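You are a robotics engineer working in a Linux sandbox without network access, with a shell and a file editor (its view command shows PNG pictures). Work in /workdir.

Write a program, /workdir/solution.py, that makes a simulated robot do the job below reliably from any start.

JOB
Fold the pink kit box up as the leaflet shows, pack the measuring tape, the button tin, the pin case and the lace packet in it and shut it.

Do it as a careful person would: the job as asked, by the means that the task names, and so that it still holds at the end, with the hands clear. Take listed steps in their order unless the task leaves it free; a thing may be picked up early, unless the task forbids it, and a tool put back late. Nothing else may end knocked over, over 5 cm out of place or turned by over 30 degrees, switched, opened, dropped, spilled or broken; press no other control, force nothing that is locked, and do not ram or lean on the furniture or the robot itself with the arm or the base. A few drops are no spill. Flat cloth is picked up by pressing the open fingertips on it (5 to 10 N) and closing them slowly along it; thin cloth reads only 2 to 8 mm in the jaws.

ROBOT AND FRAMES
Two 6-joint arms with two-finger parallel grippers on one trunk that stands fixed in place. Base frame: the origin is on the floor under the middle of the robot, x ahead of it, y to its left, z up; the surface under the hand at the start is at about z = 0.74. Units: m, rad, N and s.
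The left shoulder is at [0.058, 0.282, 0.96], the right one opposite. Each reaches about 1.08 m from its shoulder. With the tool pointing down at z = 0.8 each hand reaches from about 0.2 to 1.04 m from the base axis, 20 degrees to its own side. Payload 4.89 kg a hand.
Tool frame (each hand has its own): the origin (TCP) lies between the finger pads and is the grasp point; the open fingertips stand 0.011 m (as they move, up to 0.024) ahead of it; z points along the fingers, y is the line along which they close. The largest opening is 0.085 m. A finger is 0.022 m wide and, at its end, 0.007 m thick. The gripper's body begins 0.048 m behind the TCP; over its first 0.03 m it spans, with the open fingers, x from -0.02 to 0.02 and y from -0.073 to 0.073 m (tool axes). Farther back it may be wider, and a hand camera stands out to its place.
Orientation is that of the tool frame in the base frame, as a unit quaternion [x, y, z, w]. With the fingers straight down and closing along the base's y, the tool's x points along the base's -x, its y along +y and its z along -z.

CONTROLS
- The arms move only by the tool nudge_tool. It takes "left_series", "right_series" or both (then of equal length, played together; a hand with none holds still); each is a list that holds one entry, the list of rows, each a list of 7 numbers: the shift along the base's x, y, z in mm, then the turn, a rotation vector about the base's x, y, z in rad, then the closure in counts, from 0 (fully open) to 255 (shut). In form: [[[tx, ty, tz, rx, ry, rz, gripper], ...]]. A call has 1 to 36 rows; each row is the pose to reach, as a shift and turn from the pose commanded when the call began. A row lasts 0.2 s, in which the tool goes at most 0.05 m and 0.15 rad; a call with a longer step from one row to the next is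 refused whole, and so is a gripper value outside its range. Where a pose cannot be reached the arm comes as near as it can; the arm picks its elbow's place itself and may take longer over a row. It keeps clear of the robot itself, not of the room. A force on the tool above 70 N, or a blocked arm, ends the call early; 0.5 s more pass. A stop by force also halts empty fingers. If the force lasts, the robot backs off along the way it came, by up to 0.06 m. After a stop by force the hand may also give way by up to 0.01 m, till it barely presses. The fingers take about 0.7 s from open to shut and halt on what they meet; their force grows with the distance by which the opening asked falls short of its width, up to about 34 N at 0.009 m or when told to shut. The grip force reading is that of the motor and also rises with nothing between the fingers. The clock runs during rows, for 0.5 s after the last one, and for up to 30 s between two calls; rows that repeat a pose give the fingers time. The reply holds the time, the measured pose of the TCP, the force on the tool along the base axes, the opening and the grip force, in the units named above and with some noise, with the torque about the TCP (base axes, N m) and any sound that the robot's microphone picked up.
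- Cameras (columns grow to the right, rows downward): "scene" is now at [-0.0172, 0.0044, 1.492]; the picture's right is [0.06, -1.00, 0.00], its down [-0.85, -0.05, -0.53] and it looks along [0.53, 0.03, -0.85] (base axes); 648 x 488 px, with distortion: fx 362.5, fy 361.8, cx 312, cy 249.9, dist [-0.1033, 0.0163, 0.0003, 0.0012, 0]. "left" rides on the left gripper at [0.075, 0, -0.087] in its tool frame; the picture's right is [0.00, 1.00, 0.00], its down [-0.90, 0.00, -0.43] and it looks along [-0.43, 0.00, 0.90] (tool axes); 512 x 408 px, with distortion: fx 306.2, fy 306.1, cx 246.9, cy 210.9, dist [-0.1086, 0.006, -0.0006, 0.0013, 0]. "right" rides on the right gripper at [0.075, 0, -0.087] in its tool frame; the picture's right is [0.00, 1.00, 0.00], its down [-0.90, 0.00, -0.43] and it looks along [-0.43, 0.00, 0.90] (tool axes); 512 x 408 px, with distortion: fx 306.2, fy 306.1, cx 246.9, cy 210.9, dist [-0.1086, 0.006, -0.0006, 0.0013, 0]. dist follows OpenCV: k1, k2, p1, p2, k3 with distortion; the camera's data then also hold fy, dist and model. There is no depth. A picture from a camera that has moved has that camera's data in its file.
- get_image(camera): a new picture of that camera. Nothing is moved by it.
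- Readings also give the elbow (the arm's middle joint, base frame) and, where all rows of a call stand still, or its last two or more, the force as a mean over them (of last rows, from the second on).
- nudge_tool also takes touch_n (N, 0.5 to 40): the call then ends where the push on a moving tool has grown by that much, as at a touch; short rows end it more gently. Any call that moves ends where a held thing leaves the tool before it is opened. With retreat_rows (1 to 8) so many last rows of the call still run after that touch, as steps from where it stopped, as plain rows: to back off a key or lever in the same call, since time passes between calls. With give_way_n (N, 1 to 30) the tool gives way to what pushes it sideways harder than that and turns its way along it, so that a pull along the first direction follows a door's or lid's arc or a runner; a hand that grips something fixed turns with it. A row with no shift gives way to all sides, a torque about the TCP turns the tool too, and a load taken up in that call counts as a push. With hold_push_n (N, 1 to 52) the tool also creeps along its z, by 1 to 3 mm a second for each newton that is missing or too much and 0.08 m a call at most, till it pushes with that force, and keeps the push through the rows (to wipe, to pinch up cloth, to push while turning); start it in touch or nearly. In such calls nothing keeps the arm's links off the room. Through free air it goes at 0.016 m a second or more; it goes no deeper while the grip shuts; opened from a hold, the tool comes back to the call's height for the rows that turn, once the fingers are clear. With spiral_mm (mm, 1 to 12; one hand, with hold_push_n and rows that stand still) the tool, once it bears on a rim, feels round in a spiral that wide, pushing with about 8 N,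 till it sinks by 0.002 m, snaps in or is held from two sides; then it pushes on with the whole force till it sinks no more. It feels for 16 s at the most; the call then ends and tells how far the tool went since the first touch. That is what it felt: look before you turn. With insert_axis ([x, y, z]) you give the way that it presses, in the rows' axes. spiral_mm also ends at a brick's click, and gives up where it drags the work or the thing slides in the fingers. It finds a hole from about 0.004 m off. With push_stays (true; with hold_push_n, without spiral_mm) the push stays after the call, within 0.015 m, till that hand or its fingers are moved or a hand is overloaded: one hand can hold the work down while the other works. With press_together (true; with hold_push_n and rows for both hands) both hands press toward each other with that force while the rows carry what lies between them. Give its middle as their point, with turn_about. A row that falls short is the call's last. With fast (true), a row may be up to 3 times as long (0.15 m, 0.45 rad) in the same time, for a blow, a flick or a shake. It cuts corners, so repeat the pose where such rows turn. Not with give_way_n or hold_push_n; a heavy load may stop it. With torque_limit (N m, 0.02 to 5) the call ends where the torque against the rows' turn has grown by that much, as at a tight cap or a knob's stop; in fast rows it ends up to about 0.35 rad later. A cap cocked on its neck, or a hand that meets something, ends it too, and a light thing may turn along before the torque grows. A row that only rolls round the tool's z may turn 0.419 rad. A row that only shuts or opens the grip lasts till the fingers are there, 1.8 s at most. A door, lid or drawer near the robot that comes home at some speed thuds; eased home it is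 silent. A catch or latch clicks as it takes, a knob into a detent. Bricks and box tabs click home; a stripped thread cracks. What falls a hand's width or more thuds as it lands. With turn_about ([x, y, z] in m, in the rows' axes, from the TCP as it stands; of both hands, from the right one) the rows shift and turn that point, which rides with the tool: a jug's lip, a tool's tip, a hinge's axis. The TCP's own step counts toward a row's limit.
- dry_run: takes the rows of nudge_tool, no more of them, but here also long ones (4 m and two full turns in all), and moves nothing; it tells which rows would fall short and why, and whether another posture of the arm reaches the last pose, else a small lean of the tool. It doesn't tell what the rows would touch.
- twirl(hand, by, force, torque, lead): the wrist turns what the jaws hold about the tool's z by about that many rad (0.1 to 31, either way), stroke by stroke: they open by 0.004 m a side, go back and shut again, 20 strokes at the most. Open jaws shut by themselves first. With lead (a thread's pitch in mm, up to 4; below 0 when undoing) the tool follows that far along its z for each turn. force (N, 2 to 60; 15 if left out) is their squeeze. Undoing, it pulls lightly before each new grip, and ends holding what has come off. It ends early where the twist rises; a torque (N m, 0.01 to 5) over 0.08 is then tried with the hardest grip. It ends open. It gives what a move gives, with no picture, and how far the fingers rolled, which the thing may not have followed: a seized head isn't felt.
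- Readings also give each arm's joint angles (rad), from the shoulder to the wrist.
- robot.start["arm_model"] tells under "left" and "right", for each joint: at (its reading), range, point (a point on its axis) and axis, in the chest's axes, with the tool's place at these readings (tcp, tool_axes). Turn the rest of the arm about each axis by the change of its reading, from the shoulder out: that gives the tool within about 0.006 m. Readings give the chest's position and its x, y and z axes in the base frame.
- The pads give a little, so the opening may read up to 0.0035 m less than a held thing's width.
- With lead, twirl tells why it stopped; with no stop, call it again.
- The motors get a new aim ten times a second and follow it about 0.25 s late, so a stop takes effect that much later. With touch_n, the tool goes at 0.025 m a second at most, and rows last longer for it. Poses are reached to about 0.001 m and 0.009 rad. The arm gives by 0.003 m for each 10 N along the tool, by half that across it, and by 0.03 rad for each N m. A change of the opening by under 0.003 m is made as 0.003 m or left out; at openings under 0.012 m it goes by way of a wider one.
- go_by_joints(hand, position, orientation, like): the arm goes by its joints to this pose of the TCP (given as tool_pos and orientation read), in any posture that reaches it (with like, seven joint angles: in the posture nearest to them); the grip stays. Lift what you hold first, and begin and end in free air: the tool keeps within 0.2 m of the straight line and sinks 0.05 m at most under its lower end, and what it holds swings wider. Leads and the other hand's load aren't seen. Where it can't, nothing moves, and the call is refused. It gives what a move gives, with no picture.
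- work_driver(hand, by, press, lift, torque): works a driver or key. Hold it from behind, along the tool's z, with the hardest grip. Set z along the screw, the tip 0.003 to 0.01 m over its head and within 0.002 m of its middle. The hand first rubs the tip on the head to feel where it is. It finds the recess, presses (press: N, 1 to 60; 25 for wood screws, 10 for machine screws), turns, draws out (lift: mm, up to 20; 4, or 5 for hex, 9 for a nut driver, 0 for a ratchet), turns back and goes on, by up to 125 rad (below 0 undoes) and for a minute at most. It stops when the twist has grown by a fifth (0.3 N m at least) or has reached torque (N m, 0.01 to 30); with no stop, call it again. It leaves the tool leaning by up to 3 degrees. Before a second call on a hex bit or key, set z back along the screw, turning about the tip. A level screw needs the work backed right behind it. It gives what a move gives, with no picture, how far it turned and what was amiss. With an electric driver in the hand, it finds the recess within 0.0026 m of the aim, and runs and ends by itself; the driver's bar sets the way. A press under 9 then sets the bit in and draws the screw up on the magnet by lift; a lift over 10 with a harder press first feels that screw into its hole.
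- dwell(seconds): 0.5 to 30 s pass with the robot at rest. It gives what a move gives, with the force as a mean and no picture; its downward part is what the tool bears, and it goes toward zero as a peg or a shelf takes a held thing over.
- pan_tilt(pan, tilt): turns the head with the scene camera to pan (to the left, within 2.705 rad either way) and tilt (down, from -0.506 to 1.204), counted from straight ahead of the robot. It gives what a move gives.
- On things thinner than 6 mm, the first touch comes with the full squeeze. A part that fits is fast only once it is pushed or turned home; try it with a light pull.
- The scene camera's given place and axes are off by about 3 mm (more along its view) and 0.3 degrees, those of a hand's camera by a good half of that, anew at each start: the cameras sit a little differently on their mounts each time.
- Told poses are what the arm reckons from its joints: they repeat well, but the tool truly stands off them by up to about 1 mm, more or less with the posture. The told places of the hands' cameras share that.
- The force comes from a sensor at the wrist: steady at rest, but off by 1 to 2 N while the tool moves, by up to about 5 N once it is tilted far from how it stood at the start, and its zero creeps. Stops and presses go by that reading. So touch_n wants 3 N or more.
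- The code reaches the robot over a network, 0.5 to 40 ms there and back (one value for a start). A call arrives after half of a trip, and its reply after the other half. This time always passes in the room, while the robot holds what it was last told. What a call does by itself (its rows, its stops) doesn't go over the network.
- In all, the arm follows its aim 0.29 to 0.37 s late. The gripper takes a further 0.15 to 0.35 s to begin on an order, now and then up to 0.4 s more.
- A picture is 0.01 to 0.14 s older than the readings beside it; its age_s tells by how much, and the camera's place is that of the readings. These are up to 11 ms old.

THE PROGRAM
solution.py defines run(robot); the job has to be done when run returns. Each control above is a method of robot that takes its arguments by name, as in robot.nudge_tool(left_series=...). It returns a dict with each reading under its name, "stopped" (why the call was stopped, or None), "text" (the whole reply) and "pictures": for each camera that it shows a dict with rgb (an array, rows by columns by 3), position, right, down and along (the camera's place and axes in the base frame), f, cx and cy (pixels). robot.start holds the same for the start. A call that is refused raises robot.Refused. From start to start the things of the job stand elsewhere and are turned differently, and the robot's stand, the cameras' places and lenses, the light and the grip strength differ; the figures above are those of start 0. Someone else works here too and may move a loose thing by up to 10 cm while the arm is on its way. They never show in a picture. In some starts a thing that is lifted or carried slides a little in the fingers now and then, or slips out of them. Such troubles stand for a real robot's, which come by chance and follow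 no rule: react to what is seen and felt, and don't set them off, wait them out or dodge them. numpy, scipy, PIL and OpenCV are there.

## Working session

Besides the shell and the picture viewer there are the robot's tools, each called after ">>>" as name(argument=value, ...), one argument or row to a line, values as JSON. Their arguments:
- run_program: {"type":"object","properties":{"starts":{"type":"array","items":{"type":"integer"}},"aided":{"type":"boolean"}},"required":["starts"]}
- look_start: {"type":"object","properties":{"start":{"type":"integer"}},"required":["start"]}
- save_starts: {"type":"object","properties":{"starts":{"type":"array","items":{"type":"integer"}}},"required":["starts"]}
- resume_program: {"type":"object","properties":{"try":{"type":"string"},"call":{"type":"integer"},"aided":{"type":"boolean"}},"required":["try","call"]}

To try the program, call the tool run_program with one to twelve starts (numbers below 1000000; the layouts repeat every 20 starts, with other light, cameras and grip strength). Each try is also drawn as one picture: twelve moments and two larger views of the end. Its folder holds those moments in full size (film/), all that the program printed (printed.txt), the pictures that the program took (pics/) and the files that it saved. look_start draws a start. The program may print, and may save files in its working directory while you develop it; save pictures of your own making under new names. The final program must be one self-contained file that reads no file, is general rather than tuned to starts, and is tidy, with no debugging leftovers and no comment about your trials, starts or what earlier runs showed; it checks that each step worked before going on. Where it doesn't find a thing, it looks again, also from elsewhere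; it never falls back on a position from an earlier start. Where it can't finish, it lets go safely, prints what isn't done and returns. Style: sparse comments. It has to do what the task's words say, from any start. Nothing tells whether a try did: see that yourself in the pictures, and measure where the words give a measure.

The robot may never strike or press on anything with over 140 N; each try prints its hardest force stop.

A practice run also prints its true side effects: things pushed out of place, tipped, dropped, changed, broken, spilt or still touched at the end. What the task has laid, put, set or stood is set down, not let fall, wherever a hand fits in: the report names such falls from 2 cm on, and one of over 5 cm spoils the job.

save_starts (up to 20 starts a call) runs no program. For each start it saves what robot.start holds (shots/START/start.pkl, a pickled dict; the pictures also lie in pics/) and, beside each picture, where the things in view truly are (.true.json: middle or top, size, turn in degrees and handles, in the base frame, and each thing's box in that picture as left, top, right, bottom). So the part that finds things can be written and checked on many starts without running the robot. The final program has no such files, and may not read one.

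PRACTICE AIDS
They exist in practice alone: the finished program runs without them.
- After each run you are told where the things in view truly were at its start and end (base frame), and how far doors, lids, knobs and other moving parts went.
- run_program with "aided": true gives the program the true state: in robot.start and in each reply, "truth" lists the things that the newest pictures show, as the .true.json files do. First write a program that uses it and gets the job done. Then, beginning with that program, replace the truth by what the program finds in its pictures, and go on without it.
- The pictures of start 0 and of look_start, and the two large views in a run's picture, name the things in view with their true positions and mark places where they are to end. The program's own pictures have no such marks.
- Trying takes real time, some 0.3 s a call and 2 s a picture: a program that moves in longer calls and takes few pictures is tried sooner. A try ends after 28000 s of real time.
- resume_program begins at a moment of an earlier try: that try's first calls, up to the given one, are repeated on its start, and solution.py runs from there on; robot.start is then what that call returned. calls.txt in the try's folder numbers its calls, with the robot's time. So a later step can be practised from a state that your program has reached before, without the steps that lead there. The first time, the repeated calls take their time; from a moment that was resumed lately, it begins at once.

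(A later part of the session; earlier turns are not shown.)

>>> run_program(
  starts=[74,69,73,94,62,65,66,70,72,75],
  aided=true,
)

```text
start 74: the program ran to its end; ended at 521 s after 258 calls; force stops 0; side effects: none; picture: runs/063_start74/film.png
truly, at the start (base frame, m): pink kit box middle [0.524, 0.149, 0.741], turned -13.0 degrees; measuring tape middle [0.747, -0.152, 0.752], turned 129.0 degrees; pink kit box inside top [0.524, 0.15, 0.743], turned -13.0 degrees; button tin middle [0.671, -0.175, 0.754], turned 101.0 degrees; pin case middle [0.603, -0.204, 0.753], turned 113.0 degrees; lace packet middle [0.532, -0.226, 0.752], turned 106.0 degrees; folded yellow t-shirt middle [0.712, -0.445, 0.771], turned -89.0 degrees; folded yellow t-shirt middle [0.722, -0.441, 0.75], turned -91.0 degrees; box leaflet middle [0.826, 0.212, 0.873], turned -89.0 degrees; pink kit box right side middle [0.637, 0.123, 0.741], turned to 0.0 degrees (shut 90.0, open 0.0); pink kit box right back ear middle [0.66, 0.226, 0.741], turned to 0.0 degrees (shut 90.0, open 0.0); pink kit box back wall middle [0.547, 0.252, 0.741], turned to -0.0 degrees (shut 90.0, open 0.0); pink kit box right lid wing middle [0.673, 0.329, 0.741], turned to 0.0 degrees (shut 90.0, open 0.0); pink kit box right front ear middle [0.613, 0.018, 0.741], turned to -0.0 degrees (shut 90.0, open 0.0); pink kit box lid middle [0.57, 0.35, 0.741], turned to 0.0 degrees (shut 90.0, open 0.0); pink kit box front wall middle [0.501, 0.045, 0.741], turned to -0.0 degrees (shut 90.0, open 0.0)
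truly, at the end (base frame, m): pink kit box middle [0.529, 0.149, 0.741], turned 0.0 degrees; pink kit box inside top [0.529, 0.15, 0.743], turned 0.0 degrees; notions tray middle [0.638, -0.19, 0.745], turned 109.0 degrees; pink kit box wall top middle [0.529, 0.07, 0.79], turned to 87.7 degrees (shut 90.0, open 0.0); pink kit box back wall middle [0.53, 0.231, 0.766], turned to 87.4 degrees (shut 90.0, open 0.0); pink kit box front wall middle [0.529, 0.067, 0.766], turned to 89.4 degrees (shut 90.0, open 0.0); pink kit box inner wall middle [0.529, 0.074, 0.766], turned to 91.4 degrees (shut 90.0, open 0.0); pink kit box lid flap middle [0.529, 0.078, 0.769], turned to 86.6 degrees (shut 90.0, open 0.0); pink kit box left back ear middle [0.465, 0.228, 0.766], turned to 89.4 degrees (shut 90.0, open 0.0); pink kit box left front ear middle [0.467, 0.071, 0.766], turned to 89.6 degrees (shut 90.0, open 0.0); pink kit box lid middle [0.529, 0.156, 0.789], turned to 93.1 degrees (shut 90.0, open 0.0); thumb nut middle [0.69, 0.667, 0.75], turned -90.0 degrees; pink kit box left lid wing middle [0.443, 0.153, 0.77], turned to 93.2 degrees (shut 90.0, open 0.0); pink kit box right lid wing middle [0.615, 0.152, 0.77], turned to 94.2 degrees (shut 90.0, open 0.0); pink kit box right side middle [0.621, 0.148, 0.766], turned to 89.6 degrees (shut 90.0, open 0.0); pink kit box left side middle [0.438, 0.149, 0.766], turned to 89.8 degrees (shut 90.0, open 0.0)
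truly, parts that move: pink kit box right side turns from 90 (shut) to 0 (open) degrees: 0 at the start, 0 to 145.7 on the way, 89.6 at the end; pink kit box right back ear turns from 90 (shut) to 0 (open) degrees: 0 at the start, -26.5 to 156.1 on the way, 89.4 at the end; pink kit box back wall turns from 90 (shut) to 0 (open) degrees: -0 at the start, -0.2 to 90.5 on the way, 87.4 at the end; pink kit box right lid wing turns from 90 (shut) to 0 (open) degrees: 0 at the start, 0 to 165.2 on the way, 94.2 at the end; pink kit box right front ear turns from 90 (shut) to 0 (open) degrees: -0 at the start, -26.5 to 155.9 on the way, 89.6 at the end; pink kit box lid turns from 90 (shut) to 0 (open) degrees: 0 at the start, -0.2 to 93.1 on the way, 93.1 at the end; pink kit box front wall turns from 90 (shut) to 0 (open) degrees: -0 at the start, -0 to 90.5 on the way, 89.4 at the end; pink kit box lid flap turns from 90 (shut) to 0 (open) degrees: 0 at the start, 0 to 116.3 on the way, 86.6 at the end
The box is folded, packed and shut.

start 69: the program ran to its end; ended at 497 s after 250 calls; force stops 0; side effects: none; picture: runs/063_start69/film.png
truly, at the start (base frame, m): pink kit box middle [0.481, 0.084, 0.741], turned 13.0 degrees; measuring tape middle [0.405, -0.206, 0.752], turned -68.0 degrees; pink kit box inside top [0.481, 0.086, 0.743], turned 13.0 degrees; button tin middle [0.484, -0.206, 0.754], turned -96.0 degrees; pin case middle [0.558, -0.198, 0.753], turned -84.0 degrees; lace packet middle [0.632, -0.197, 0.752], turned -91.0 degrees; folded yellow t-shirt middle [0.662, -0.495, 0.771], turned -89.0 degrees; folded yellow t-shirt middle [0.672, -0.491, 0.75], turned -91.0 degrees; pink kit box right side middle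 [0.594, 0.11, 0.741], turned to 0.0 degrees (shut 90.0, open 0.0); pink kit box right front ear middle [0.617, 0.005, 0.741], turned to -0.0 degrees (shut 90.0, open 0.0); box leaflet middle [0.776, 0.156, 0.873], turned -97.0 degrees; pink kit box front wall middle [0.504, -0.019, 0.741], turned to -0.0 degrees (shut 90.0, open 0.0); pink kit box right back ear middle [0.57, 0.212, 0.741], turned to 0.0 degrees (shut 90.0, open 0.0); pink kit box back wall middle [0.458, 0.187, 0.741], turned to -0.0 degrees (shut 90.0, open 0.0); pink kit box wall top middle [0.51, -0.046, 0.741], turned to -0.0 degrees (shut 90.0, open 0.0); notions tray middle [0.52, -0.202, 0.745], turned -88.0 degrees
truly, at the end (base frame, m): pink kit box middle [0.49, 0.101, 0.741], turned -3.0 degrees; pink kit box inside top [0.49, 0.103, 0.743], turned -3.0 degrees; notions tray middle [0.52, -0.202, 0.745], turned -88.0 degrees; pink kit box wall top middle [0.486, 0.023, 0.79], turned to 88.8 degrees (shut 90.0, open 0.0); pink kit box back wall middle [0.495, 0.184, 0.766], turned to 87.5 degrees (shut 90.0, open 0.0); pink kit box front wall middle [0.486, 0.02, 0.766], turned to 89.4 degrees (shut 90.0, open 0.0); pink kit box inner wall middle [0.486, 0.027, 0.766], turned to 90.3 degrees (shut 90.0, open 0.0); pink kit box left back ear middle [0.43, 0.183, 0.766], turned to 89.4 degrees (shut 90.0, open 0.0); pink kit box lid flap middle [0.486, 0.031, 0.765], turned to 85.4 degrees (shut 90.0, open 0.0); pink kit box left front ear middle [0.424, 0.026, 0.766], turned to 89.6 degrees (shut 90.0, open 0.0); pink kit box lid middle [0.49, 0.108, 0.787], turned to 94.3 degrees (shut 90.0, open 0.0); thumb nut middle [0.64, 0.617, 0.75], turned -90.0 degrees; pink kit box left lid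 wing middle [0.405, 0.11, 0.769], turned to 95.1 degrees (shut 90.0, open 0.0); pink kit box left side middle [0.399, 0.106, 0.766], turned to 89.8 degrees (shut 90.0, open 0.0); pink kit box right side middle [0.582, 0.096, 0.766], turned to 89.5 degrees (shut 90.0, open 0.0); pink kit box right lid wing middle [0.575, 0.101, 0.769], turned to 95.3 degrees (shut 90.0, open 0.0)
truly, parts that move: pink kit box right side turns from 90 (shut) to 0 (open) degrees: 0 at the start, 0 to 146.3 on the way, 89.5 at the end; pink kit box right front ear turns from 90 (shut) to 0 (open) degrees: -0 at the start, -27.9 to 154.4 on the way, 89.6 at the end; pink kit box front wall turns from 90 (shut) to 0 (open) degrees: -0 at the start, -0 to 90.5 on the way, 89.4 at the end; pink kit box right back ear turns from 90 (shut) to 0 (open) degrees: 0 at the start, -27.9 to 153.2 on the way, 89.4 at the end; pink kit box back wall turns from 90 (shut) to 0 (open) degrees: -0 at the start, -0.3 to 90.5 on the way, 87.5 at the end; pink kit box wall top turns from 90 (shut) to 0 (open) degrees: -0 at the start, -0 to 97 on the way, 88.8 at the end; pink kit box lid flap turns from 90 (shut) to 0 (open) degrees: 0 at the start, 0 to 119.4 on the way, 85.4 at the end; pink kit box right lid wing turns from 90 (shut) to 0 (open) degrees: 0 at the start, 0 to 166.8 on the way, 95.3 at the end
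The box is folded, packed and shut.

start 73: the program ran to its end; ended at 581 s after 296 calls; force stops 0; side effects: none; picture: runs/063_start73/film.png
truly, at the start (base frame, m): pink kit box middle [0.393, 0.189, 0.741], turned -11.0 degrees; measuring tape middle [0.58, -0.141, 0.752], turned 118.0 degrees; pink kit box inside top [0.393, 0.191, 0.743], turned -11.0 degrees; button tin middle [0.501, -0.149, 0.754], turned 90.0 degrees; pin case middle [0.429, -0.164, 0.753], turned 102.0 degrees; lace packet middle [0.355, -0.173, 0.752], turned 95.0 degrees; box leaflet middle [0.673, 0.167, 0.873], turned -85.0 degrees; pink kit box right back ear middle [0.527, 0.27, 0.741], turned to 0.0 degrees (shut 90.0, open 0.0); pink kit box right side middle [0.506, 0.167, 0.741], turned to 0.0 degrees (shut 90.0, open 0.0); pink kit box right lid wing middle [0.538, 0.374, 0.741], turned to 0.0 degrees (shut 90.0, open 0.0); pink kit box back wall middle [0.414, 0.293, 0.741], turned to -0.0 degrees (shut 90.0, open 0.0); pink kit box right front ear middle [0.485, 0.061, 0.741], turned to -0.0 degrees (shut 90.0, open 0.0); pink kit box lid middle [0.434, 0.392, 0.741], turned to 0.0 degrees (shut 90.0, open 0.0); notions tray middle [0.466, -0.157, 0.745], turned 98.0 degrees; pink kit box front wall middle [0.372, 0.086, 0.741], turned to -0.0 degrees (shut 90.0, open 0.0); pink kit box wall top middle [0.367, 0.059, 0.741], turned to -0.0 degrees (shut 90.0, open 0.0)
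truly, at the end (base frame, m): pink kit box middle [0.379, 0.083, 0.741], turned 0.0 degrees; pink kit box inside top [0.379, 0.085, 0.743], turned 0.0 degrees; notions tray middle [0.466, -0.157, 0.745], turned 98.0 degrees; pink kit box wall top middle [0.379, 0.005, 0.79], turned to 87.6 degrees (shut 90.0, open 0.0); pink kit box back wall middle [0.379, 0.166, 0.766], turned to 87.5 degrees (shut 90.0, open 0.0); pink kit box front wall middle [0.379, 0.001, 0.766], turned to 89.4 degrees (shut 90.0, open 0.0); pink kit box inner wall middle [0.379, 0.009, 0.766], turned to 91.6 degrees (shut 90.0, open 0.0); pink kit box lid flap middle [0.379, 0.013, 0.765], turned to 85.3 degrees (shut 90.0, open 0.0); box leaflet middle [0.673, 0.167, 0.873], turned -85.0 degrees; folded yellow t-shirt middle [0.562, -0.445, 0.771], turned -89.0 degrees; pink kit box left back ear middle [0.314, 0.162, 0.766], turned to 89.5 degrees (shut 90.0, open 0.0); pink kit box left front ear middle [0.316, 0.005, 0.766], turned to 89.6 degrees (shut 90.0, open 0.0); folded yellow t-shirt middle [0.572, -0.441, 0.75], turned -91.0 degrees; pink kit box lid middle [0.379, 0.09, 0.787], turned to 94.4 degrees (shut 90.0, open 0.0); pink kit box right lid wing middle [0.464, 0.088, 0.768], turned to 94.3 degrees (shut 90.0, open 0.0); pink kit box right side middle [0.47, 0.083, 0.766], turned to 89.7 degrees (shut 90.0, open 0.0)
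truly, parts that move: pink kit box right back ear turns from 90 (shut) to 0 (open) degrees: 0 at the start, -33.6 to 158.9 on the way, 89.4 at the end; pink kit box right side turns from 90 (shut) to 0 (open) degrees: 0 at the start, 0 to 148 on the way, 89.7 at the end; pink kit box right lid wing turns from 90 (shut) to 0 (open) degrees: 0 at the start, 0 to 164.9 on the way, 94.3 at the end; pink kit box back wall turns from 90 (shut) to 0 (open) degrees: -0 at the start, -0.2 to 90.5 on the way, 87.5 at the end; pink kit box right front ear turns from 90 (shut) to 0 (open) degrees: -0 at the start, -33.6 to 157.1 on the way, 89.6 at the end; pink kit box lid turns from 90 (shut) to 0 (open) degrees: 0 at the start, -0.2 to 94.4 on the way, 94.4 at the end; pink kit box front wall turns from 90 (shut) to 0 (open) degrees: -0 at the start, -0 to 90.5 on the way, 89.4 at the end; pink kit box wall top turns from 90 (shut) to 0 (open) degrees: -0 at the start, -0 to 97.1 on the way, 87.6 at the end
The box is folded, packed and shut.

start 94: the program ran to its end; ended at 515 s after 259 calls; force stops 0; side effects: none; picture: runs/063_start94/film.png
truly, at the start (base frame, m): pink kit box middle [0.524, 0.149, 0.741], turned -13.0 degrees; measuring tape middle [0.747, -0.152, 0.752], turned 129.0 degrees; pink kit box inside top [0.524, 0.15, 0.743], turned -13.0 degrees; button tin middle [0.671, -0.175, 0.754], turned 101.0 degrees; pin case middle [0.603, -0.204, 0.753], turned 113.0 degrees; lace packet middle [0.532, -0.226, 0.752], turned 106.0 degrees; folded yellow t-shirt middle [0.712, -0.445, 0.771], turned -89.0 degrees; pink kit box right side middle [0.637, 0.123, 0.741], turned to 0.0 degrees (shut 90.0, open 0.0); folded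 yellow t-shirt middle [0.722, -0.441, 0.75], turned -91.0 degrees; pink kit box right front ear middle [0.613, 0.018, 0.741], turned to -0.0 degrees (shut 90.0, open 0.0); pink kit box front wall middle [0.501, 0.045, 0.741], turned to -0.0 degrees (shut 90.0, open 0.0); pink kit box right back ear middle [0.66, 0.226, 0.741], turned to 0.0 degrees (shut 90.0, open 0.0); box leaflet middle [0.826, 0.212, 0.873], turned -89.0 degrees; pink kit box wall top middle [0.494, 0.019, 0.741], turned to -0.0 degrees (shut 90.0, open 0.0); pink kit box back wall middle [0.547, 0.252, 0.741], turned to -0.0 degrees (shut 90.0, open 0.0); pink kit box inner wall middle [0.489, -0.008, 0.741], turned to -0.0 degrees (shut 90.0, open 0.0)
truly, at the end (base frame, m): pink kit box middle [0.525, 0.151, 0.741], turned 0.0 degrees; pink kit box inside top [0.525, 0.152, 0.743], turned 0.0 degrees; notions tray middle [0.638, -0.19, 0.745], turned 109.0 degrees; pink kit box wall top middle [0.524, 0.072, 0.79], turned to 88.2 degrees (shut 90.0, open 0.0); pink kit box front wall middle [0.524, 0.069, 0.766], turned to 89.4 degrees (shut 90.0, open 0.0); pink kit box back wall middle [0.526, 0.233, 0.766], turned to 87.4 degrees (shut 90.0, open 0.0); pink kit box inner wall middle [0.524, 0.076, 0.766], turned to 91.0 degrees (shut 90.0, open 0.0); pink kit box lid flap middle [0.524, 0.081, 0.768], turned to 86.3 degrees (shut 90.0, open 0.0); pink kit box left front ear middle [0.462, 0.073, 0.766], turned to 89.6 degrees (shut 90.0, open 0.0); pink kit box left back ear middle [0.461, 0.23, 0.766], turned to 89.4 degrees (shut 90.0, open 0.0); pink kit box lid middle [0.525, 0.158, 0.788], turned to 93.4 degrees (shut 90.0, open 0.0); thumb nut middle [0.69, 0.667, 0.75], turned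 -90.0 degrees; pink kit box left lid wing middle [0.439, 0.156, 0.77], turned to 94.2 degrees (shut 90.0, open 0.0); pink kit box right lid wing middle [0.611, 0.154, 0.77], turned to 94.2 degrees (shut 90.0, open 0.0); pink kit box right side middle [0.617, 0.15, 0.766], turned to 89.3 degrees (shut 90.0, open 0.0); pink kit box left side middle [0.433, 0.152, 0.766], turned to 89.7 degrees (shut 90.0, open 0.0)
truly, parts that move: pink kit box right side turns from 90 (shut) to 0 (open) degrees: 0 at the start, 0 to 146.1 on the way, 89.3 at the end; pink kit box right front ear turns from 90 (shut) to 0 (open) degrees: -0 at the start, -27.6 to 153.2 on the way, 89.6 at the end; pink kit box front wall turns from 90 (shut) to 0 (open) degrees: -0 at the start, -0 to 90.6 on the way, 89.4 at the end; pink kit box right back ear turns from 90 (shut) to 0 (open) degrees: 0 at the start, -27.6 to 151.7 on the way, 89.5 at the end; pink kit box wall top turns from 90 (shut) to 0 (open) degrees: -0 at the start, -0 to 96.9 on the way, 88.2 at the end; pink kit box back wall turns from 90 (shut) to 0 (open) degrees: -0 at the start, -0.2 to 90.5 on the way, 87.4 at the end; pink kit box inner wall turns from 90 (shut) to 0 (open) degrees: -0 at the start, -0 to 106.5 on the way, 91 at the end; pink kit box lid flap turns from 90 (shut) to 0 (open) degrees: 0 at the start, 0 to 117.3 on the way, 86.3 at the end
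The box is folded, packed and shut.

start 62: the program ran to its end; ended at 535 s after 272 calls; force stops 0; side effects: none; picture: runs/063_start62/film.png
truly, at the start (base frame, m): pink kit box middle [0.421, 0.128, 0.741], turned 0.0 degrees; measuring tape middle [0.529, -0.19, 0.752], turned 110.0 degrees; pink kit box inside top [0.421, 0.13, 0.743], turned 0.0 degrees; button tin middle [0.45, -0.187, 0.754], turned 82.0 degrees; pin case middle [0.376, -0.191, 0.753], turned 94.0 degrees; lace packet middle [0.302, -0.189, 0.752], turned 87.0 degrees; box leaflet middle [0.721, 0.085, 0.873], turned -100.0 degrees; pink kit box right back ear middle [0.536, 0.233, 0.741], turned to 0.0 degrees (shut 90.0, open 0.0); pink kit box right side middle [0.536, 0.128, 0.741], turned to 0.0 degrees (shut 90.0, open 0.0); pink kit box right lid wing middle [0.527, 0.337, 0.741], turned to 0.0 degrees (shut 90.0, open 0.0); pink kit box back wall middle [0.421, 0.234, 0.741], turned to -0.0 degrees (shut 90.0, open 0.0); pink kit box right front ear middle [0.536, 0.021, 0.741], turned to -0.0 degrees (shut 90.0, open 0.0); folded yellow t-shirt middle [0.562, -0.494, 0.771], turned -89.0 degrees; pink kit box lid middle [0.421, 0.335, 0.741], turned to 0.0 degrees (shut 90.0, open 0.0); yellow t-shirt middle [0.846, -0.497, 0.78], its own corners (two of the hem, then the upper outer ends) [[0.829, -0.543, 0.749], [0.833, -0.477, 0.749], [0.828, -0.411, 0.749], [0.886, -0.557, 0.749]], the middle of its top edge [0.838, -0.456, 0.782], 19% lying open; folded yellow t-shirt middle [0.572, -0.49, 0.75], turned -91.0 degrees
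truly, at the end (base frame, m): pink kit box middle [0.487, 0.112, 0.741], turned -4.0 degrees; pink kit box inside top [0.487, 0.113, 0.743], turned -4.0 degrees; notions tray middle [0.414, -0.19, 0.745], turned 90.0 degrees; pink kit box wall top middle [0.482, 0.033, 0.79], turned to 88.3 degrees (shut 90.0, open 0.0); pink kit box back wall middle [0.492, 0.194, 0.766], turned to 87.5 degrees (shut 90.0, open 0.0); pink kit box front wall middle [0.482, 0.03, 0.766], turned to 89.4 degrees (shut 90.0, open 0.0); pink kit box left back ear middle [0.428, 0.194, 0.766], turned to 89.4 degrees (shut 90.0, open 0.0); pink kit box inner wall middle [0.482, 0.037, 0.766], turned to 90.8 degrees (shut 90.0, open 0.0); pink kit box lid flap middle [0.483, 0.042, 0.767], turned to 86.0 degrees (shut 90.0, open 0.0); pink kit box left front ear middle [0.42, 0.037, 0.766], turned to 89.6 degrees (shut 90.0, open 0.0); thumb nut middle [0.54, 0.617, 0.75], turned -90.0 degrees; crank grip middle [0.598, 0.625, 0.762], turned -90.0 degrees; pink kit box lid middle [0.487, 0.119, 0.788], turned to 93.7 degrees (shut 90.0, open 0.0); thumb nut middle [0.507, 0.663, 0.75], turned -90.0 degrees; winding cone middle [0.658, 0.637, 0.786], turned -90.0 degrees; pink kit box left lid wing middle [0.402, 0.122, 0.769], turned to 95.4 degrees (shut 90.0, open 0.0)
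truly, parts that move: pink kit box right back ear turns from 90 (shut) to 0 (open) degrees: 0 at the start, -27.9 to 157.3 on the way, 89.4 at the end; pink kit box right side turns from 90 (shut) to 0 (open) degrees: 0 at the start, 0 to 146.6 on the way, 89.6 at the end; pink kit box right lid wing turns from 90 (shut) to 0 (open) degrees: 0 at the start, 0 to 164.9 on the way, 95.1 at the end; pink kit box back wall turns from 90 (shut) to 0 (open) degrees: -0 at the start, -0.2 to 90.5 on the way, 87.5 at the end; pink kit box right front ear turns from 90 (shut) to 0 (open) degrees: -0 at the start, -27.9 to 152.3 on the way, 89.6 at the end; pink kit box lid turns from 90 (shut) to 0 (open) degrees: 0 at the start, -0.2 to 93.7 on the way, 93.7 at the end; pink kit box lid flap turns from 90 (shut) to 0 (open) degrees: 0 at the start, 0 to 117.1 on the way, 86 at the end; pink kit box left lid wing turns from 90 (shut) to 0 (open) degrees: 0 at the start, 0 to 166.9 on the way, 95.4 at the end
lace packet: the fingers don't get down beside the lace packet
The box is folded, packed and shut.

start 65: the program ran to its end; ended at 599 s after 302 calls; force stops 0; side effects: none; picture: runs/063_start65/film.png
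truly, at the start (base frame, m): pink kit box middle [0.405, 0.154, 0.741], turned -3.0 degrees; measuring tape middle [0.554, -0.152, 0.752], turned 102.0 degrees; pink kit box inside top [0.405, 0.156, 0.743], turned -3.0 degrees; button tin middle [0.476, -0.138, 0.754], turned 74.0 degrees; pin case middle [0.402, -0.132, 0.753], turned 86.0 degrees; lace packet middle [0.329, -0.119, 0.752], turned 79.0 degrees; folded yellow t-shirt middle [0.562, -0.395, 0.771], turned -89.0 degrees; box leaflet middle [0.686, 0.246, 0.873], turned -98.0 degrees; folded yellow t-shirt middle [0.572, -0.391, 0.75], turned -91.0 degrees; yellow t-shirt middle [0.845, -0.397, 0.78], its own corners (two of the hem, then the upper outer ends) [[0.829, -0.443, 0.749], [0.833, -0.378, 0.749], [0.828, -0.311, 0.749], [0.886, -0.458, 0.749]], the middle of its top edge [0.838, -0.356, 0.782], 19% lying open; pink kit box right side middle [0.52, 0.148, 0.741], turned to 0.0 degrees (shut 90.0, open 0.0); finishing basket middle [0.843, -0.395, 0.777], turned -90.0 degrees; pink kit box right back ear middle [0.526, 0.253, 0.741], turned to 0.0 degrees (shut 90.0, open 0.0); pink kit box right front ear middle [0.514, 0.04, 0.741], turned to -0.0 degrees (shut 90.0, open 0.0); pink kit box back wall middle [0.411, 0.26, 0.741], turned to -0.0 degrees (shut 90.0, open 0.0); pink kit box right lid wing middle [0.522, 0.357, 0.741], turned to 0.0 degrees (shut 90.0, open 0.0)
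truly, at the end (base frame, m): pink kit box middle [0.366, 0.222, 0.741], turned -31.0 degrees; pink kit box inside top [0.367, 0.223, 0.743], turned -31.0 degrees; notions tray middle [0.44, -0.135, 0.745], turned 82.0 degrees; pink kit box left back ear middle [0.351, 0.322, 0.766], turned to 89.4 degrees (shut 90.0, open 0.0); pink kit box back wall middle [0.409, 0.293, 0.766], turned to 87.5 degrees (shut 90.0, open 0.0); thumb nut middle [0.54, 0.717, 0.75], turned -90.0 degrees; pink kit box right side middle [0.445, 0.175, 0.766], turned to 89.7 degrees (shut 90.0, open 0.0); pink kit box wall top middle [0.326, 0.154, 0.79], turned to 88.2 degrees (shut 90.0, open 0.0); crank grip middle [0.598, 0.725, 0.762], turned -90.0 degrees; pink kit box right lid wing middle [0.442, 0.182, 0.768], turned to 94.5 degrees (shut 90.0, open 0.0); pink kit box front wall middle [0.325, 0.151, 0.766], turned to 89.4 degrees (shut 90.0, open 0.0); pink kit box inner wall middle [0.328, 0.158, 0.766], turned to 90.9 degrees (shut 90.0, open 0.0); thumb nut middle [0.507, 0.763, 0.75], turned -90.0 degrees; pink kit box lid flap middle [0.331, 0.162, 0.763], turned to 84.8 degrees (shut 90.0, open 0.0); winding cone middle [0.658, 0.737, 0.786], turned -90.0 degrees; pink kit box lid middle [0.37, 0.228, 0.786], turned to 94.9 degrees (shut 90.0, open 0.0)
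truly, parts that move: pink kit box right side turns from 90 (shut) to 0 (open) degrees: 0 at the start, 0 to 146.3 on the way, 89.7 at the end; pink kit box right back ear turns from 90 (shut) to 0 (open) degrees: 0 at the start, -27.9 to 156.2 on the way, 89.4 at the end; pink kit box right front ear turns from 90 (shut) to 0 (open) degrees: -0 at the start, -27.9 to 153.2 on the way, 89.6 at the end; pink kit box back wall turns from 90 (shut) to 0 (open) degrees: -0 at the start, -0.2 to 90.5 on the way, 87.5 at the end; pink kit box right lid wing turns from 90 (shut) to 0 (open) degrees: 0 at the start, 0 to 165.3 on the way, 94.5 at the end; pink kit box lid flap turns from 90 (shut) to 0 (open) degrees: 0 at the start, 0 to 117.2 on the way, 84.8 at the end; pink kit box lid turns from 90 (shut) to 0 (open) degrees: 0 at the start, -0.2 to 94.9 on the way, 94.9 at the end; pink kit box left lid wing turns from 90 (shut) to 0 (open) degrees: 0 at the start, 0 to 165.2 on the way, 94.4 at the end
The box is folded, packed and shut.

start 66: the program ran to its end; ended at 501 s after 249 calls; force stops 0; side effects: none; picture: runs/063_start66/film.png
truly, at the start (base frame, m): pink kit box middle [0.525, 0.062, 0.741], turned 21.0 degrees; measuring tape middle [0.435, -0.268, 0.752], turned -68.0 degrees; pink kit box inside top [0.524, 0.064, 0.743], turned 21.0 degrees; button tin middle [0.514, -0.269, 0.754], turned -96.0 degrees; pin case middle [0.588, -0.261, 0.753], turned -84.0 degrees; lace packet middle [0.662, -0.261, 0.752], turned -91.0 degrees; folded yellow t-shirt middle [0.662, -0.495, 0.771], turned -89.0 degrees; notions tray middle [0.55, -0.264, 0.745], turned -88.0 degrees; folded yellow t-shirt middle [0.672,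 -0.491, 0.75], turned -91.0 degrees; pink kit box right side middle [0.633, 0.103, 0.741], turned to 0.0 degrees (shut 90.0, open 0.0); pink kit box front wall middle [0.562, -0.037, 0.741], turned to -0.0 degrees (shut 90.0, open 0.0); pink kit box back wall middle [0.487, 0.161, 0.741], turned to -0.0 degrees (shut 90.0, open 0.0); pink kit box wall top middle [0.572, -0.062, 0.741], turned to -0.0 degrees (shut 90.0, open 0.0); pink kit box right front ear middle [0.671, 0.003, 0.741], turned to -0.0 degrees (shut 90.0, open 0.0); pink kit box right back ear middle [0.595, 0.201, 0.741], turned to 0.0 degrees (shut 90.0, open 0.0); pink kit box left side middle [0.417, 0.021, 0.741], turned to 0.0 degrees (shut 90.0, open 0.0)
truly, at the end (base frame, m): pink kit box middle [0.531, 0.065, 0.741], turned 0.0 degrees; pink kit box inside top [0.531, 0.067, 0.743], turned 0.0 degrees; notions tray middle [0.55, -0.264, 0.745], turned -88.0 degrees; pink kit box wall top middle [0.53, -0.014, 0.79], turned to 88.1 degrees (shut 90.0, open 0.0); pink kit box back wall middle [0.531, 0.148, 0.766], turned to 87.5 degrees (shut 90.0, open 0.0); pink kit box front wall middle [0.53, -0.017, 0.766], turned to 89.4 degrees (shut 90.0, open 0.0); pink kit box inner wall middle [0.53, -0.01, 0.766], turned to 91.0 degrees (shut 90.0, open 0.0); pink kit box left back ear middle [0.467, 0.144, 0.766], turned to 89.4 degrees (shut 90.0, open 0.0); pink kit box lid flap middle [0.53, -0.005, 0.766], turned to 85.7 degrees (shut 90.0, open 0.0); pink kit box lid middle [0.531, 0.072, 0.788], turned to 93.9 degrees (shut 90.0, open 0.0); pink kit box left lid wing middle [0.445, 0.07, 0.769], turned to 94.5 degrees (shut 90.0, open 0.0); pink kit box right lid wing middle [0.616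, 0.069, 0.769], turned to 95.6 degrees (shut 90.0, open 0.0); thumb nut middle [0.64, 0.617, 0.75], turned -90.0 degrees; folded yellow t-shirt middle [0.662, -0.495, 0.771], turned -89.0 degrees; pink kit box left side middle [0.439, 0.065, 0.766], turned to 89.8 degrees (shut 90.0, open 0.0); pink kit box right side middle [0.622, 0.064, 0.766], turned to 89.7 degrees (shut 90.0, open 0.0)
truly, parts that move: pink kit box right side turns from 90 (shut) to 0 (open) degrees: 0 at the start, 0 to 146.2 on the way, 89.7 at the end; pink kit box front wall turns from 90 (shut) to 0 (open) degrees: -0 at the start, -0 to 91.2 on the way, 89.4 at the end; pink kit box back wall turns from 90 (shut) to 0 (open) degrees: -0 at the start, -0.2 to 90.5 on the way, 87.5 at the end; pink kit box wall top turns from 90 (shut) to 0 (open) degrees: -0 at the start, -0 to 96.9 on the way, 88.1 at the end; pink kit box right front ear turns from 90 (shut) to 0 (open) degrees: -0 at the start, -27.8 to 153.9 on the way, 89.6 at the end; pink kit box right back ear turns from 90 (shut) to 0 (open) degrees: 0 at the start, -27.8 to 156.1 on the way, 89.4 at the end; pink kit box left side turns from 90 (shut) to 0 (open) degrees: 0 at the start, 0 to 147.4 on the way, 89.8 at the end; pink kit box right lid wing turns from 90 (shut) to 0 (open) degrees: 0 at the start, 0 to 167.4 on the way, 95.6 at the end
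The box is folded, packed and shut.

start 70: the program ran to its end; ended at 521 s after 271 calls; force stops 0; side effects: none; picture: runs/063_start70/film.png
truly, at the start (base frame, m): pink kit box middle [0.468, 0.227, 0.741], turned 2.0 degrees; measuring tape middle [0.637, -0.103, 0.752], turned 129.0 degrees; pink kit box inside top [0.468, 0.229, 0.743], turned 2.0 degrees; button tin middle [0.562, -0.126, 0.754], turned 101.0 degrees; pin case middle [0.493, -0.155, 0.753], turned 113.0 degrees; lace packet middle [0.423, -0.177, 0.752], turned 106.0 degrees; folded yellow t-shirt middle [0.612, -0.394, 0.771], turned -89.0 degrees; folded yellow t-shirt middle [0.622, -0.39, 0.75], turned -91.0 degrees; box leaflet middle [0.74, 0.207, 0.873], turned -86.0 degrees; pink kit box right side middle [0.583, 0.232, 0.741], turned to 0.0 degrees (shut 90.0, open 0.0); pink kit box front wall middle [0.472, 0.121, 0.741], turned to -0.0 degrees (shut 90.0, open 0.0); pink kit box right front ear middle [0.588, 0.124, 0.741], turned to -0.0 degrees (shut 90.0, open 0.0); pink kit box wall top middle [0.473, 0.094, 0.741], turned to -0.0 degrees (shut 90.0, open 0.0); pink kit box back wall middle [0.463, 0.333, 0.741], turned to -0.0 degrees (shut 90.0, open 0.0); pink kit box right back ear middle [0.579, 0.337, 0.741], turned to 0.0 degrees (shut 90.0, open 0.0); pink kit box inner wall middle [0.474, 0.067, 0.741], turned to 0.0 degrees (shut 90.0, open 0.0)
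truly, at the end (base frame, m): pink kit box middle [0.405, 0.108, 0.741], turned 0.0 degrees; pink kit box inside top [0.405, 0.11, 0.743], turned 0.0 degrees; notions tray middle [0.529, -0.14, 0.745], turned 109.0 degrees; pink kit box wall top middle [0.405, 0.03, 0.79], turned to 84.1 degrees (shut 90.0, open 0.0); pink kit box back wall middle [0.404, 0.191, 0.766], turned to 87.5 degrees (shut 90.0, open 0.0); pink kit box front wall middle [0.405, 0.026, 0.766], turned to 89.4 degrees (shut 90.0, open 0.0); pink kit box inner wall middle [0.405, 0.034, 0.767], turned to 95.0 degrees (shut 90.0, open 0.0); pink kit box lid flap middle [0.405, 0.038, 0.766], turned to 85.6 degrees (shut 90.0, open 0.0); pink kit box left front ear middle [0.342, 0.03, 0.766], turned to 89.6 degrees (shut 90.0, open 0.0); pink kit box left back ear middle [0.34, 0.187, 0.766], turned to 89.5 degrees (shut 90.0, open 0.0); folded yellow t-shirt middle [0.612, -0.394, 0.771], turned -89.0 degrees; folded yellow t-shirt middle [0.622, -0.39, 0.75], turned -91.0 degrees; pink kit box lid middle [0.405, 0.115, 0.787], turned to 94.1 degrees (shut 90.0, open 0.0); pink kit box right lid wing middle [0.49, 0.113, 0.769], turned to 94.8 degrees (shut 90.0, open 0.0); box leaflet middle [0.74, 0.207, 0.873], turned -86.0 degrees; pink kit box right side middle [0.496, 0.109, 0.766], turned to 89.5 degrees (shut 90.0, open 0.0)
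truly, parts that move: pink kit box right side turns from 90 (shut) to 0 (open) degrees: 0 at the start, 0 to 146.5 on the way, 89.5 at the end; pink kit box front wall turns from 90 (shut) to 0 (open) degrees: -0 at the start, -0 to 90.7 on the way, 89.4 at the end; pink kit box right front ear turns from 90 (shut) to 0 (open) degrees: -0 at the start, -27.9 to 155.1 on the way, 89.6 at the end; pink kit box wall top turns from 90 (shut) to 0 (open) degrees: -0 at the start, -0 to 89.2 on the way, 84.1 at the end; pink kit box back wall turns from 90 (shut) to 0 (open) degrees: -0 at the start, -0.3 to 90.5 on the way, 87.5 at the end; pink kit box right back ear turns from 90 (shut) to 0 (open) degrees: 0 at the start, -27.9 to 156.1 on the way, 89.6 at the end; pink kit box inner wall turns from 90 (shut) to 0 (open) degrees: 0 at the start, 0 to 108.4 on the way, 95 at the end; pink kit box lid flap turns from 90 (shut) to 0 (open) degrees: 0 at the start, 0 to 117 on the way, 85.6 at the end
The box is folded, packed and shut.

start 72: the program ran to its end; ended at 500 s after 257 calls; force stops 0; side effects: none; picture: runs/063_start72/film.png
truly, at the start (base frame, m): pink kit box middle [0.419, 0.1, 0.741], turned 25.0 degrees; measuring tape middle [0.562, -0.233, 0.752], turned 115.0 degrees; pink kit box inside top [0.418, 0.102, 0.743], turned 25.0 degrees; button tin middle [0.483, -0.237, 0.754], turned 87.0 degrees; pin case middle [0.41, -0.249, 0.753], turned 99.0 degrees; lace packet middle [0.336, -0.253, 0.752], turned 92.0 degrees; folded yellow t-shirt middle [0.562, -0.495, 0.771], turned -89.0 degrees; folded yellow t-shirt middle [0.572, -0.491, 0.75], turned -91.0 degrees; box leaflet middle [0.749, 0.095, 0.873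], turned -98.0 degrees; pink kit box right side middle [0.524, 0.149, 0.741], turned to 0.0 degrees (shut 90.0, open 0.0); yellow t-shirt middle [0.845, -0.497, 0.78], its own corners (two of the hem, then the upper outer ends) [[0.829, -0.543, 0.749], [0.833, -0.478, 0.749], [0.828, -0.411, 0.749], [0.886, -0.558, 0.749]], the middle of its top edge [0.838, -0.456, 0.782], 19% lying open; finishing basket middle [0.843, -0.495, 0.777], turned -90.0 degrees; pink kit box right front ear middle [0.568, 0.051, 0.741], turned to -0.0 degrees (shut 90.0, open 0.0); pink kit box right back ear middle [0.48, 0.244, 0.741], turned to 0.0 degrees (shut 90.0, open 0.0); notions tray middle [0.447, -0.243, 0.745], turned 95.0 degrees; pink kit box front wall middle [0.463, 0.004, 0.741], turned to -0.0 degrees (shut 90.0, open 0.0)
truly, at the end (base frame, m): pink kit box middle [0.487, 0.084, 0.741], turned -1.0 degrees; pink kit box inside top [0.487, 0.086, 0.743], turned -1.0 degrees; notions tray middle [0.447, -0.243, 0.745], turned 95.0 degrees; pink kit box wall top middle [0.486, 0.006, 0.79], turned to 89.1 degrees (shut 90.0, open 0.0); pink kit box front wall middle [0.486, 0.002, 0.766], turned to 89.4 degrees (shut 90.0, open 0.0); pink kit box back wall middle [0.488, 0.167, 0.766], turned to 87.4 degrees (shut 90.0, open 0.0); pink kit box inner wall middle [0.486, 0.01, 0.766], turned to 90.0 degrees (shut 90.0, open 0.0); pink kit box lid flap middle [0.486, 0.014, 0.768], turned to 86.4 degrees (shut 90.0, open 0.0); pink kit box left front ear middle [0.424, 0.007, 0.766], turned to 89.6 degrees (shut 90.0, open 0.0); pink kit box left back ear middle [0.423, 0.163, 0.766], turned to 89.4 degrees (shut 90.0, open 0.0); thumb nut middle [0.54, 0.617, 0.75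], turned -90.0 degrees; pink kit box lid middle [0.487, 0.091, 0.789], turned to 93.2 degrees (shut 90.0, open 0.0); crank grip middle [0.598, 0.625, 0.762], turned -90.0 degrees; pink kit box left lid wing middle [0.401, 0.089, 0.77], turned to 94.7 degrees (shut 90.0, open 0.0); folded yellow t-shirt middle [0.562, -0.495, 0.771], turned -89.0 degrees; pink kit box right lid wing middle [0.572, 0.088, 0.77], turned to 95.2 degrees (shut 90.0, open 0.0)
truly, parts that move: pink kit box right side turns from 90 (shut) to 0 (open) degrees: 0 at the start, 0 to 146.8 on the way, 89.4 at the end; pink kit box right front ear turns from 90 (shut) to 0 (open) degrees: -0 at the start, -27.9 to 153.3 on the way, 89.6 at the end; pink kit box right back ear turns from 90 (shut) to 0 (open) degrees: 0 at the start, -27.9 to 153.5 on the way, 89.4 at the end; pink kit box front wall turns from 90 (shut) to 0 (open) degrees: -0 at the start, -0 to 89.8 on the way, 89.4 at the end; pink kit box right lid wing turns from 90 (shut) to 0 (open) degrees: 0 at the start, 0 to 166.8 on the way, 95.2 at the end; pink kit box lid turns from 90 (shut) to 0 (open) degrees: 0 at the start, -0.2 to 93.2 on the way, 93.2 at the end; pink kit box lid flap turns from 90 (shut) to 0 (open) degrees: 0 at the start, 0 to 117.2 on the way, 86.4 at the end; pink kit box back wall turns from 90 (shut) to 0 (open) degrees: -0 at the start, -0.2 to 90.5 on the way, 87.4 at the end
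The box is folded, packed and shut.

start 75: the program ran to its end; ended at 388 s after 193 calls; force stops 0; side effects: none; picture: runs/063_start75/film.png
truly, at the start (base frame, m): pink kit box middle [0.516, 0.093, 0.741], turned -26.0 degrees; measuring tape middle [0.442, -0.189, 0.752], turned -68.0 degrees; pink kit box inside top [0.517, 0.094, 0.743], turned -26.0 degrees; button tin middle [0.521, -0.189, 0.754], turned -96.0 degrees; pin case middle [0.595, -0.181, 0.753], turned -84.0 degrees; lace packet middle [0.669, -0.181, 0.752], turned -91.0 degrees; box leaflet middle [0.844, 0.156, 0.873], turned -88.0 degrees; pink kit box right lid wing middle [0.703, 0.234, 0.741], turned to 0.0 degrees (shut 90.0, open 0.0); pink kit box right back ear middle [0.666, 0.136, 0.741], turned to 0.0 degrees (shut 90.0, open 0.0); pink kit box lid middle [0.607, 0.278, 0.741], turned to 0.0 degrees (shut 90.0, open 0.0); pink kit box back wall middle [0.563, 0.188, 0.741], turned to -0.0 degrees (shut 90.0, open 0.0); folded yellow t-shirt middle [0.712, -0.494, 0.771], turned -89.0 degrees; pink kit box right side middle [0.62, 0.042, 0.741], turned to 0.0 degrees (shut 90.0, open 0.0); pink kit box lid flap middle [0.65, 0.364, 0.741], turned to 0.0 degrees (shut 90.0, open 0.0); folded yellow t-shirt middle [0.722, -0.49, 0.75], turned -91.0 degrees; pink kit box left lid wing middle [0.514, 0.327, 0.741], turned to 0.0 degrees (shut 90.0, open 0.0)
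truly, at the end (base frame, m): pink kit box middle [0.518, 0.111, 0.742], turned 0.0 degrees; measuring tape middle [0.442, -0.189, 0.752], turned -68.0 degrees; pink kit box inside top [0.518, 0.112, 0.743], turned 0.0 degrees; button tin middle [0.521, -0.189, 0.754], turned -96.0 degrees; pin case middle [0.595, -0.181, 0.753], turned -84.0 degrees; lace packet middle [0.669, -0.181, 0.752], turned -91.0 degrees; notions tray middle [0.557, -0.185, 0.745], turned -88.0 degrees; pink kit box left lid wing middle [0.433, 0.32, 0.76], turned to 95.6 degrees (shut 90.0, open 0.0); pink kit box right lid wing middle [0.604, 0.32, 0.76], turned to 95.8 degrees (shut 90.0, open 0.0); pink kit box lid flap middle [0.519, 0.413, 0.742], turned to 0.2 degrees (shut 90.0, open 0.0); pink kit box lid middle [0.519, 0.317, 0.741], turned to 0.1 degrees (shut 90.0, open 0.0); pink kit box back wall middle [0.518, 0.217, 0.742], turned to -0.1 degrees (shut 90.0, open 0.0); pink kit box right back ear middle [0.583, 0.191, 0.766], turned to 85.1 degrees (shut 90.0, open 0.0); pink kit box left back ear middle [0.454, 0.191, 0.766], turned to 85.8 degrees (shut 90.0, open 0.0); pink kit box wall top middle [0.518, 0.032, 0.79], turned to 88.7 degrees (shut 90.0, open 0.0); pink kit box front wall middle [0.518, 0.029, 0.766], turned to 89.4 degrees (shut 90.0, open 0.0)
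truly, parts that move: pink kit box right lid wing turns from 90 (shut) to 0 (open) degrees: 0 at the start, 0 to 166.1 on the way, 95.8 at the end; pink kit box right back ear turns from 90 (shut) to 0 (open) degrees: 0 at the start, -27.9 to 156.6 on the way, 85.1 at the end; pink kit box lid turns from 90 (shut) to 0 (open) degrees: 0 at the start, -0.2 to 0.3 on the way, 0.1 at the end; pink kit box back wall turns from 90 (shut) to 0 (open) degrees: -0 at the start, -0.2 to 0.3 on the way, -0.1 at the end; pink kit box right side turns from 90 (shut) to 0 (open) degrees: 0 at the start, 0 to 146.6 on the way, 89.7 at the end; pink kit box lid flap turns from 90 (shut) to 0 (open) degrees: 0 at the start, 0 to 0.2 on the way, 0.2 at the end; pink kit box left lid wing turns from 90 (shut) to 0 (open) degrees: 0 at the start, 0 to 165.7 on the way, 95.6 at the end; pink kit box left back ear turns from 90 (shut) to 0 (open) degrees: 0 at the start, -39.9 to 157.5 on the way, 85.8 at the end
flap: the box isn't where it was
flap: the box isn't where it was
flap: the box isn't where it was
flap: the box isn't where it was
flap: the box isn't where it was
flap: the box isn't where it was
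Stopped: flap keeps going wrong. Not done: flap, raise lid, measuring tape, button tin, pin case, lace packet, shut lid.
```

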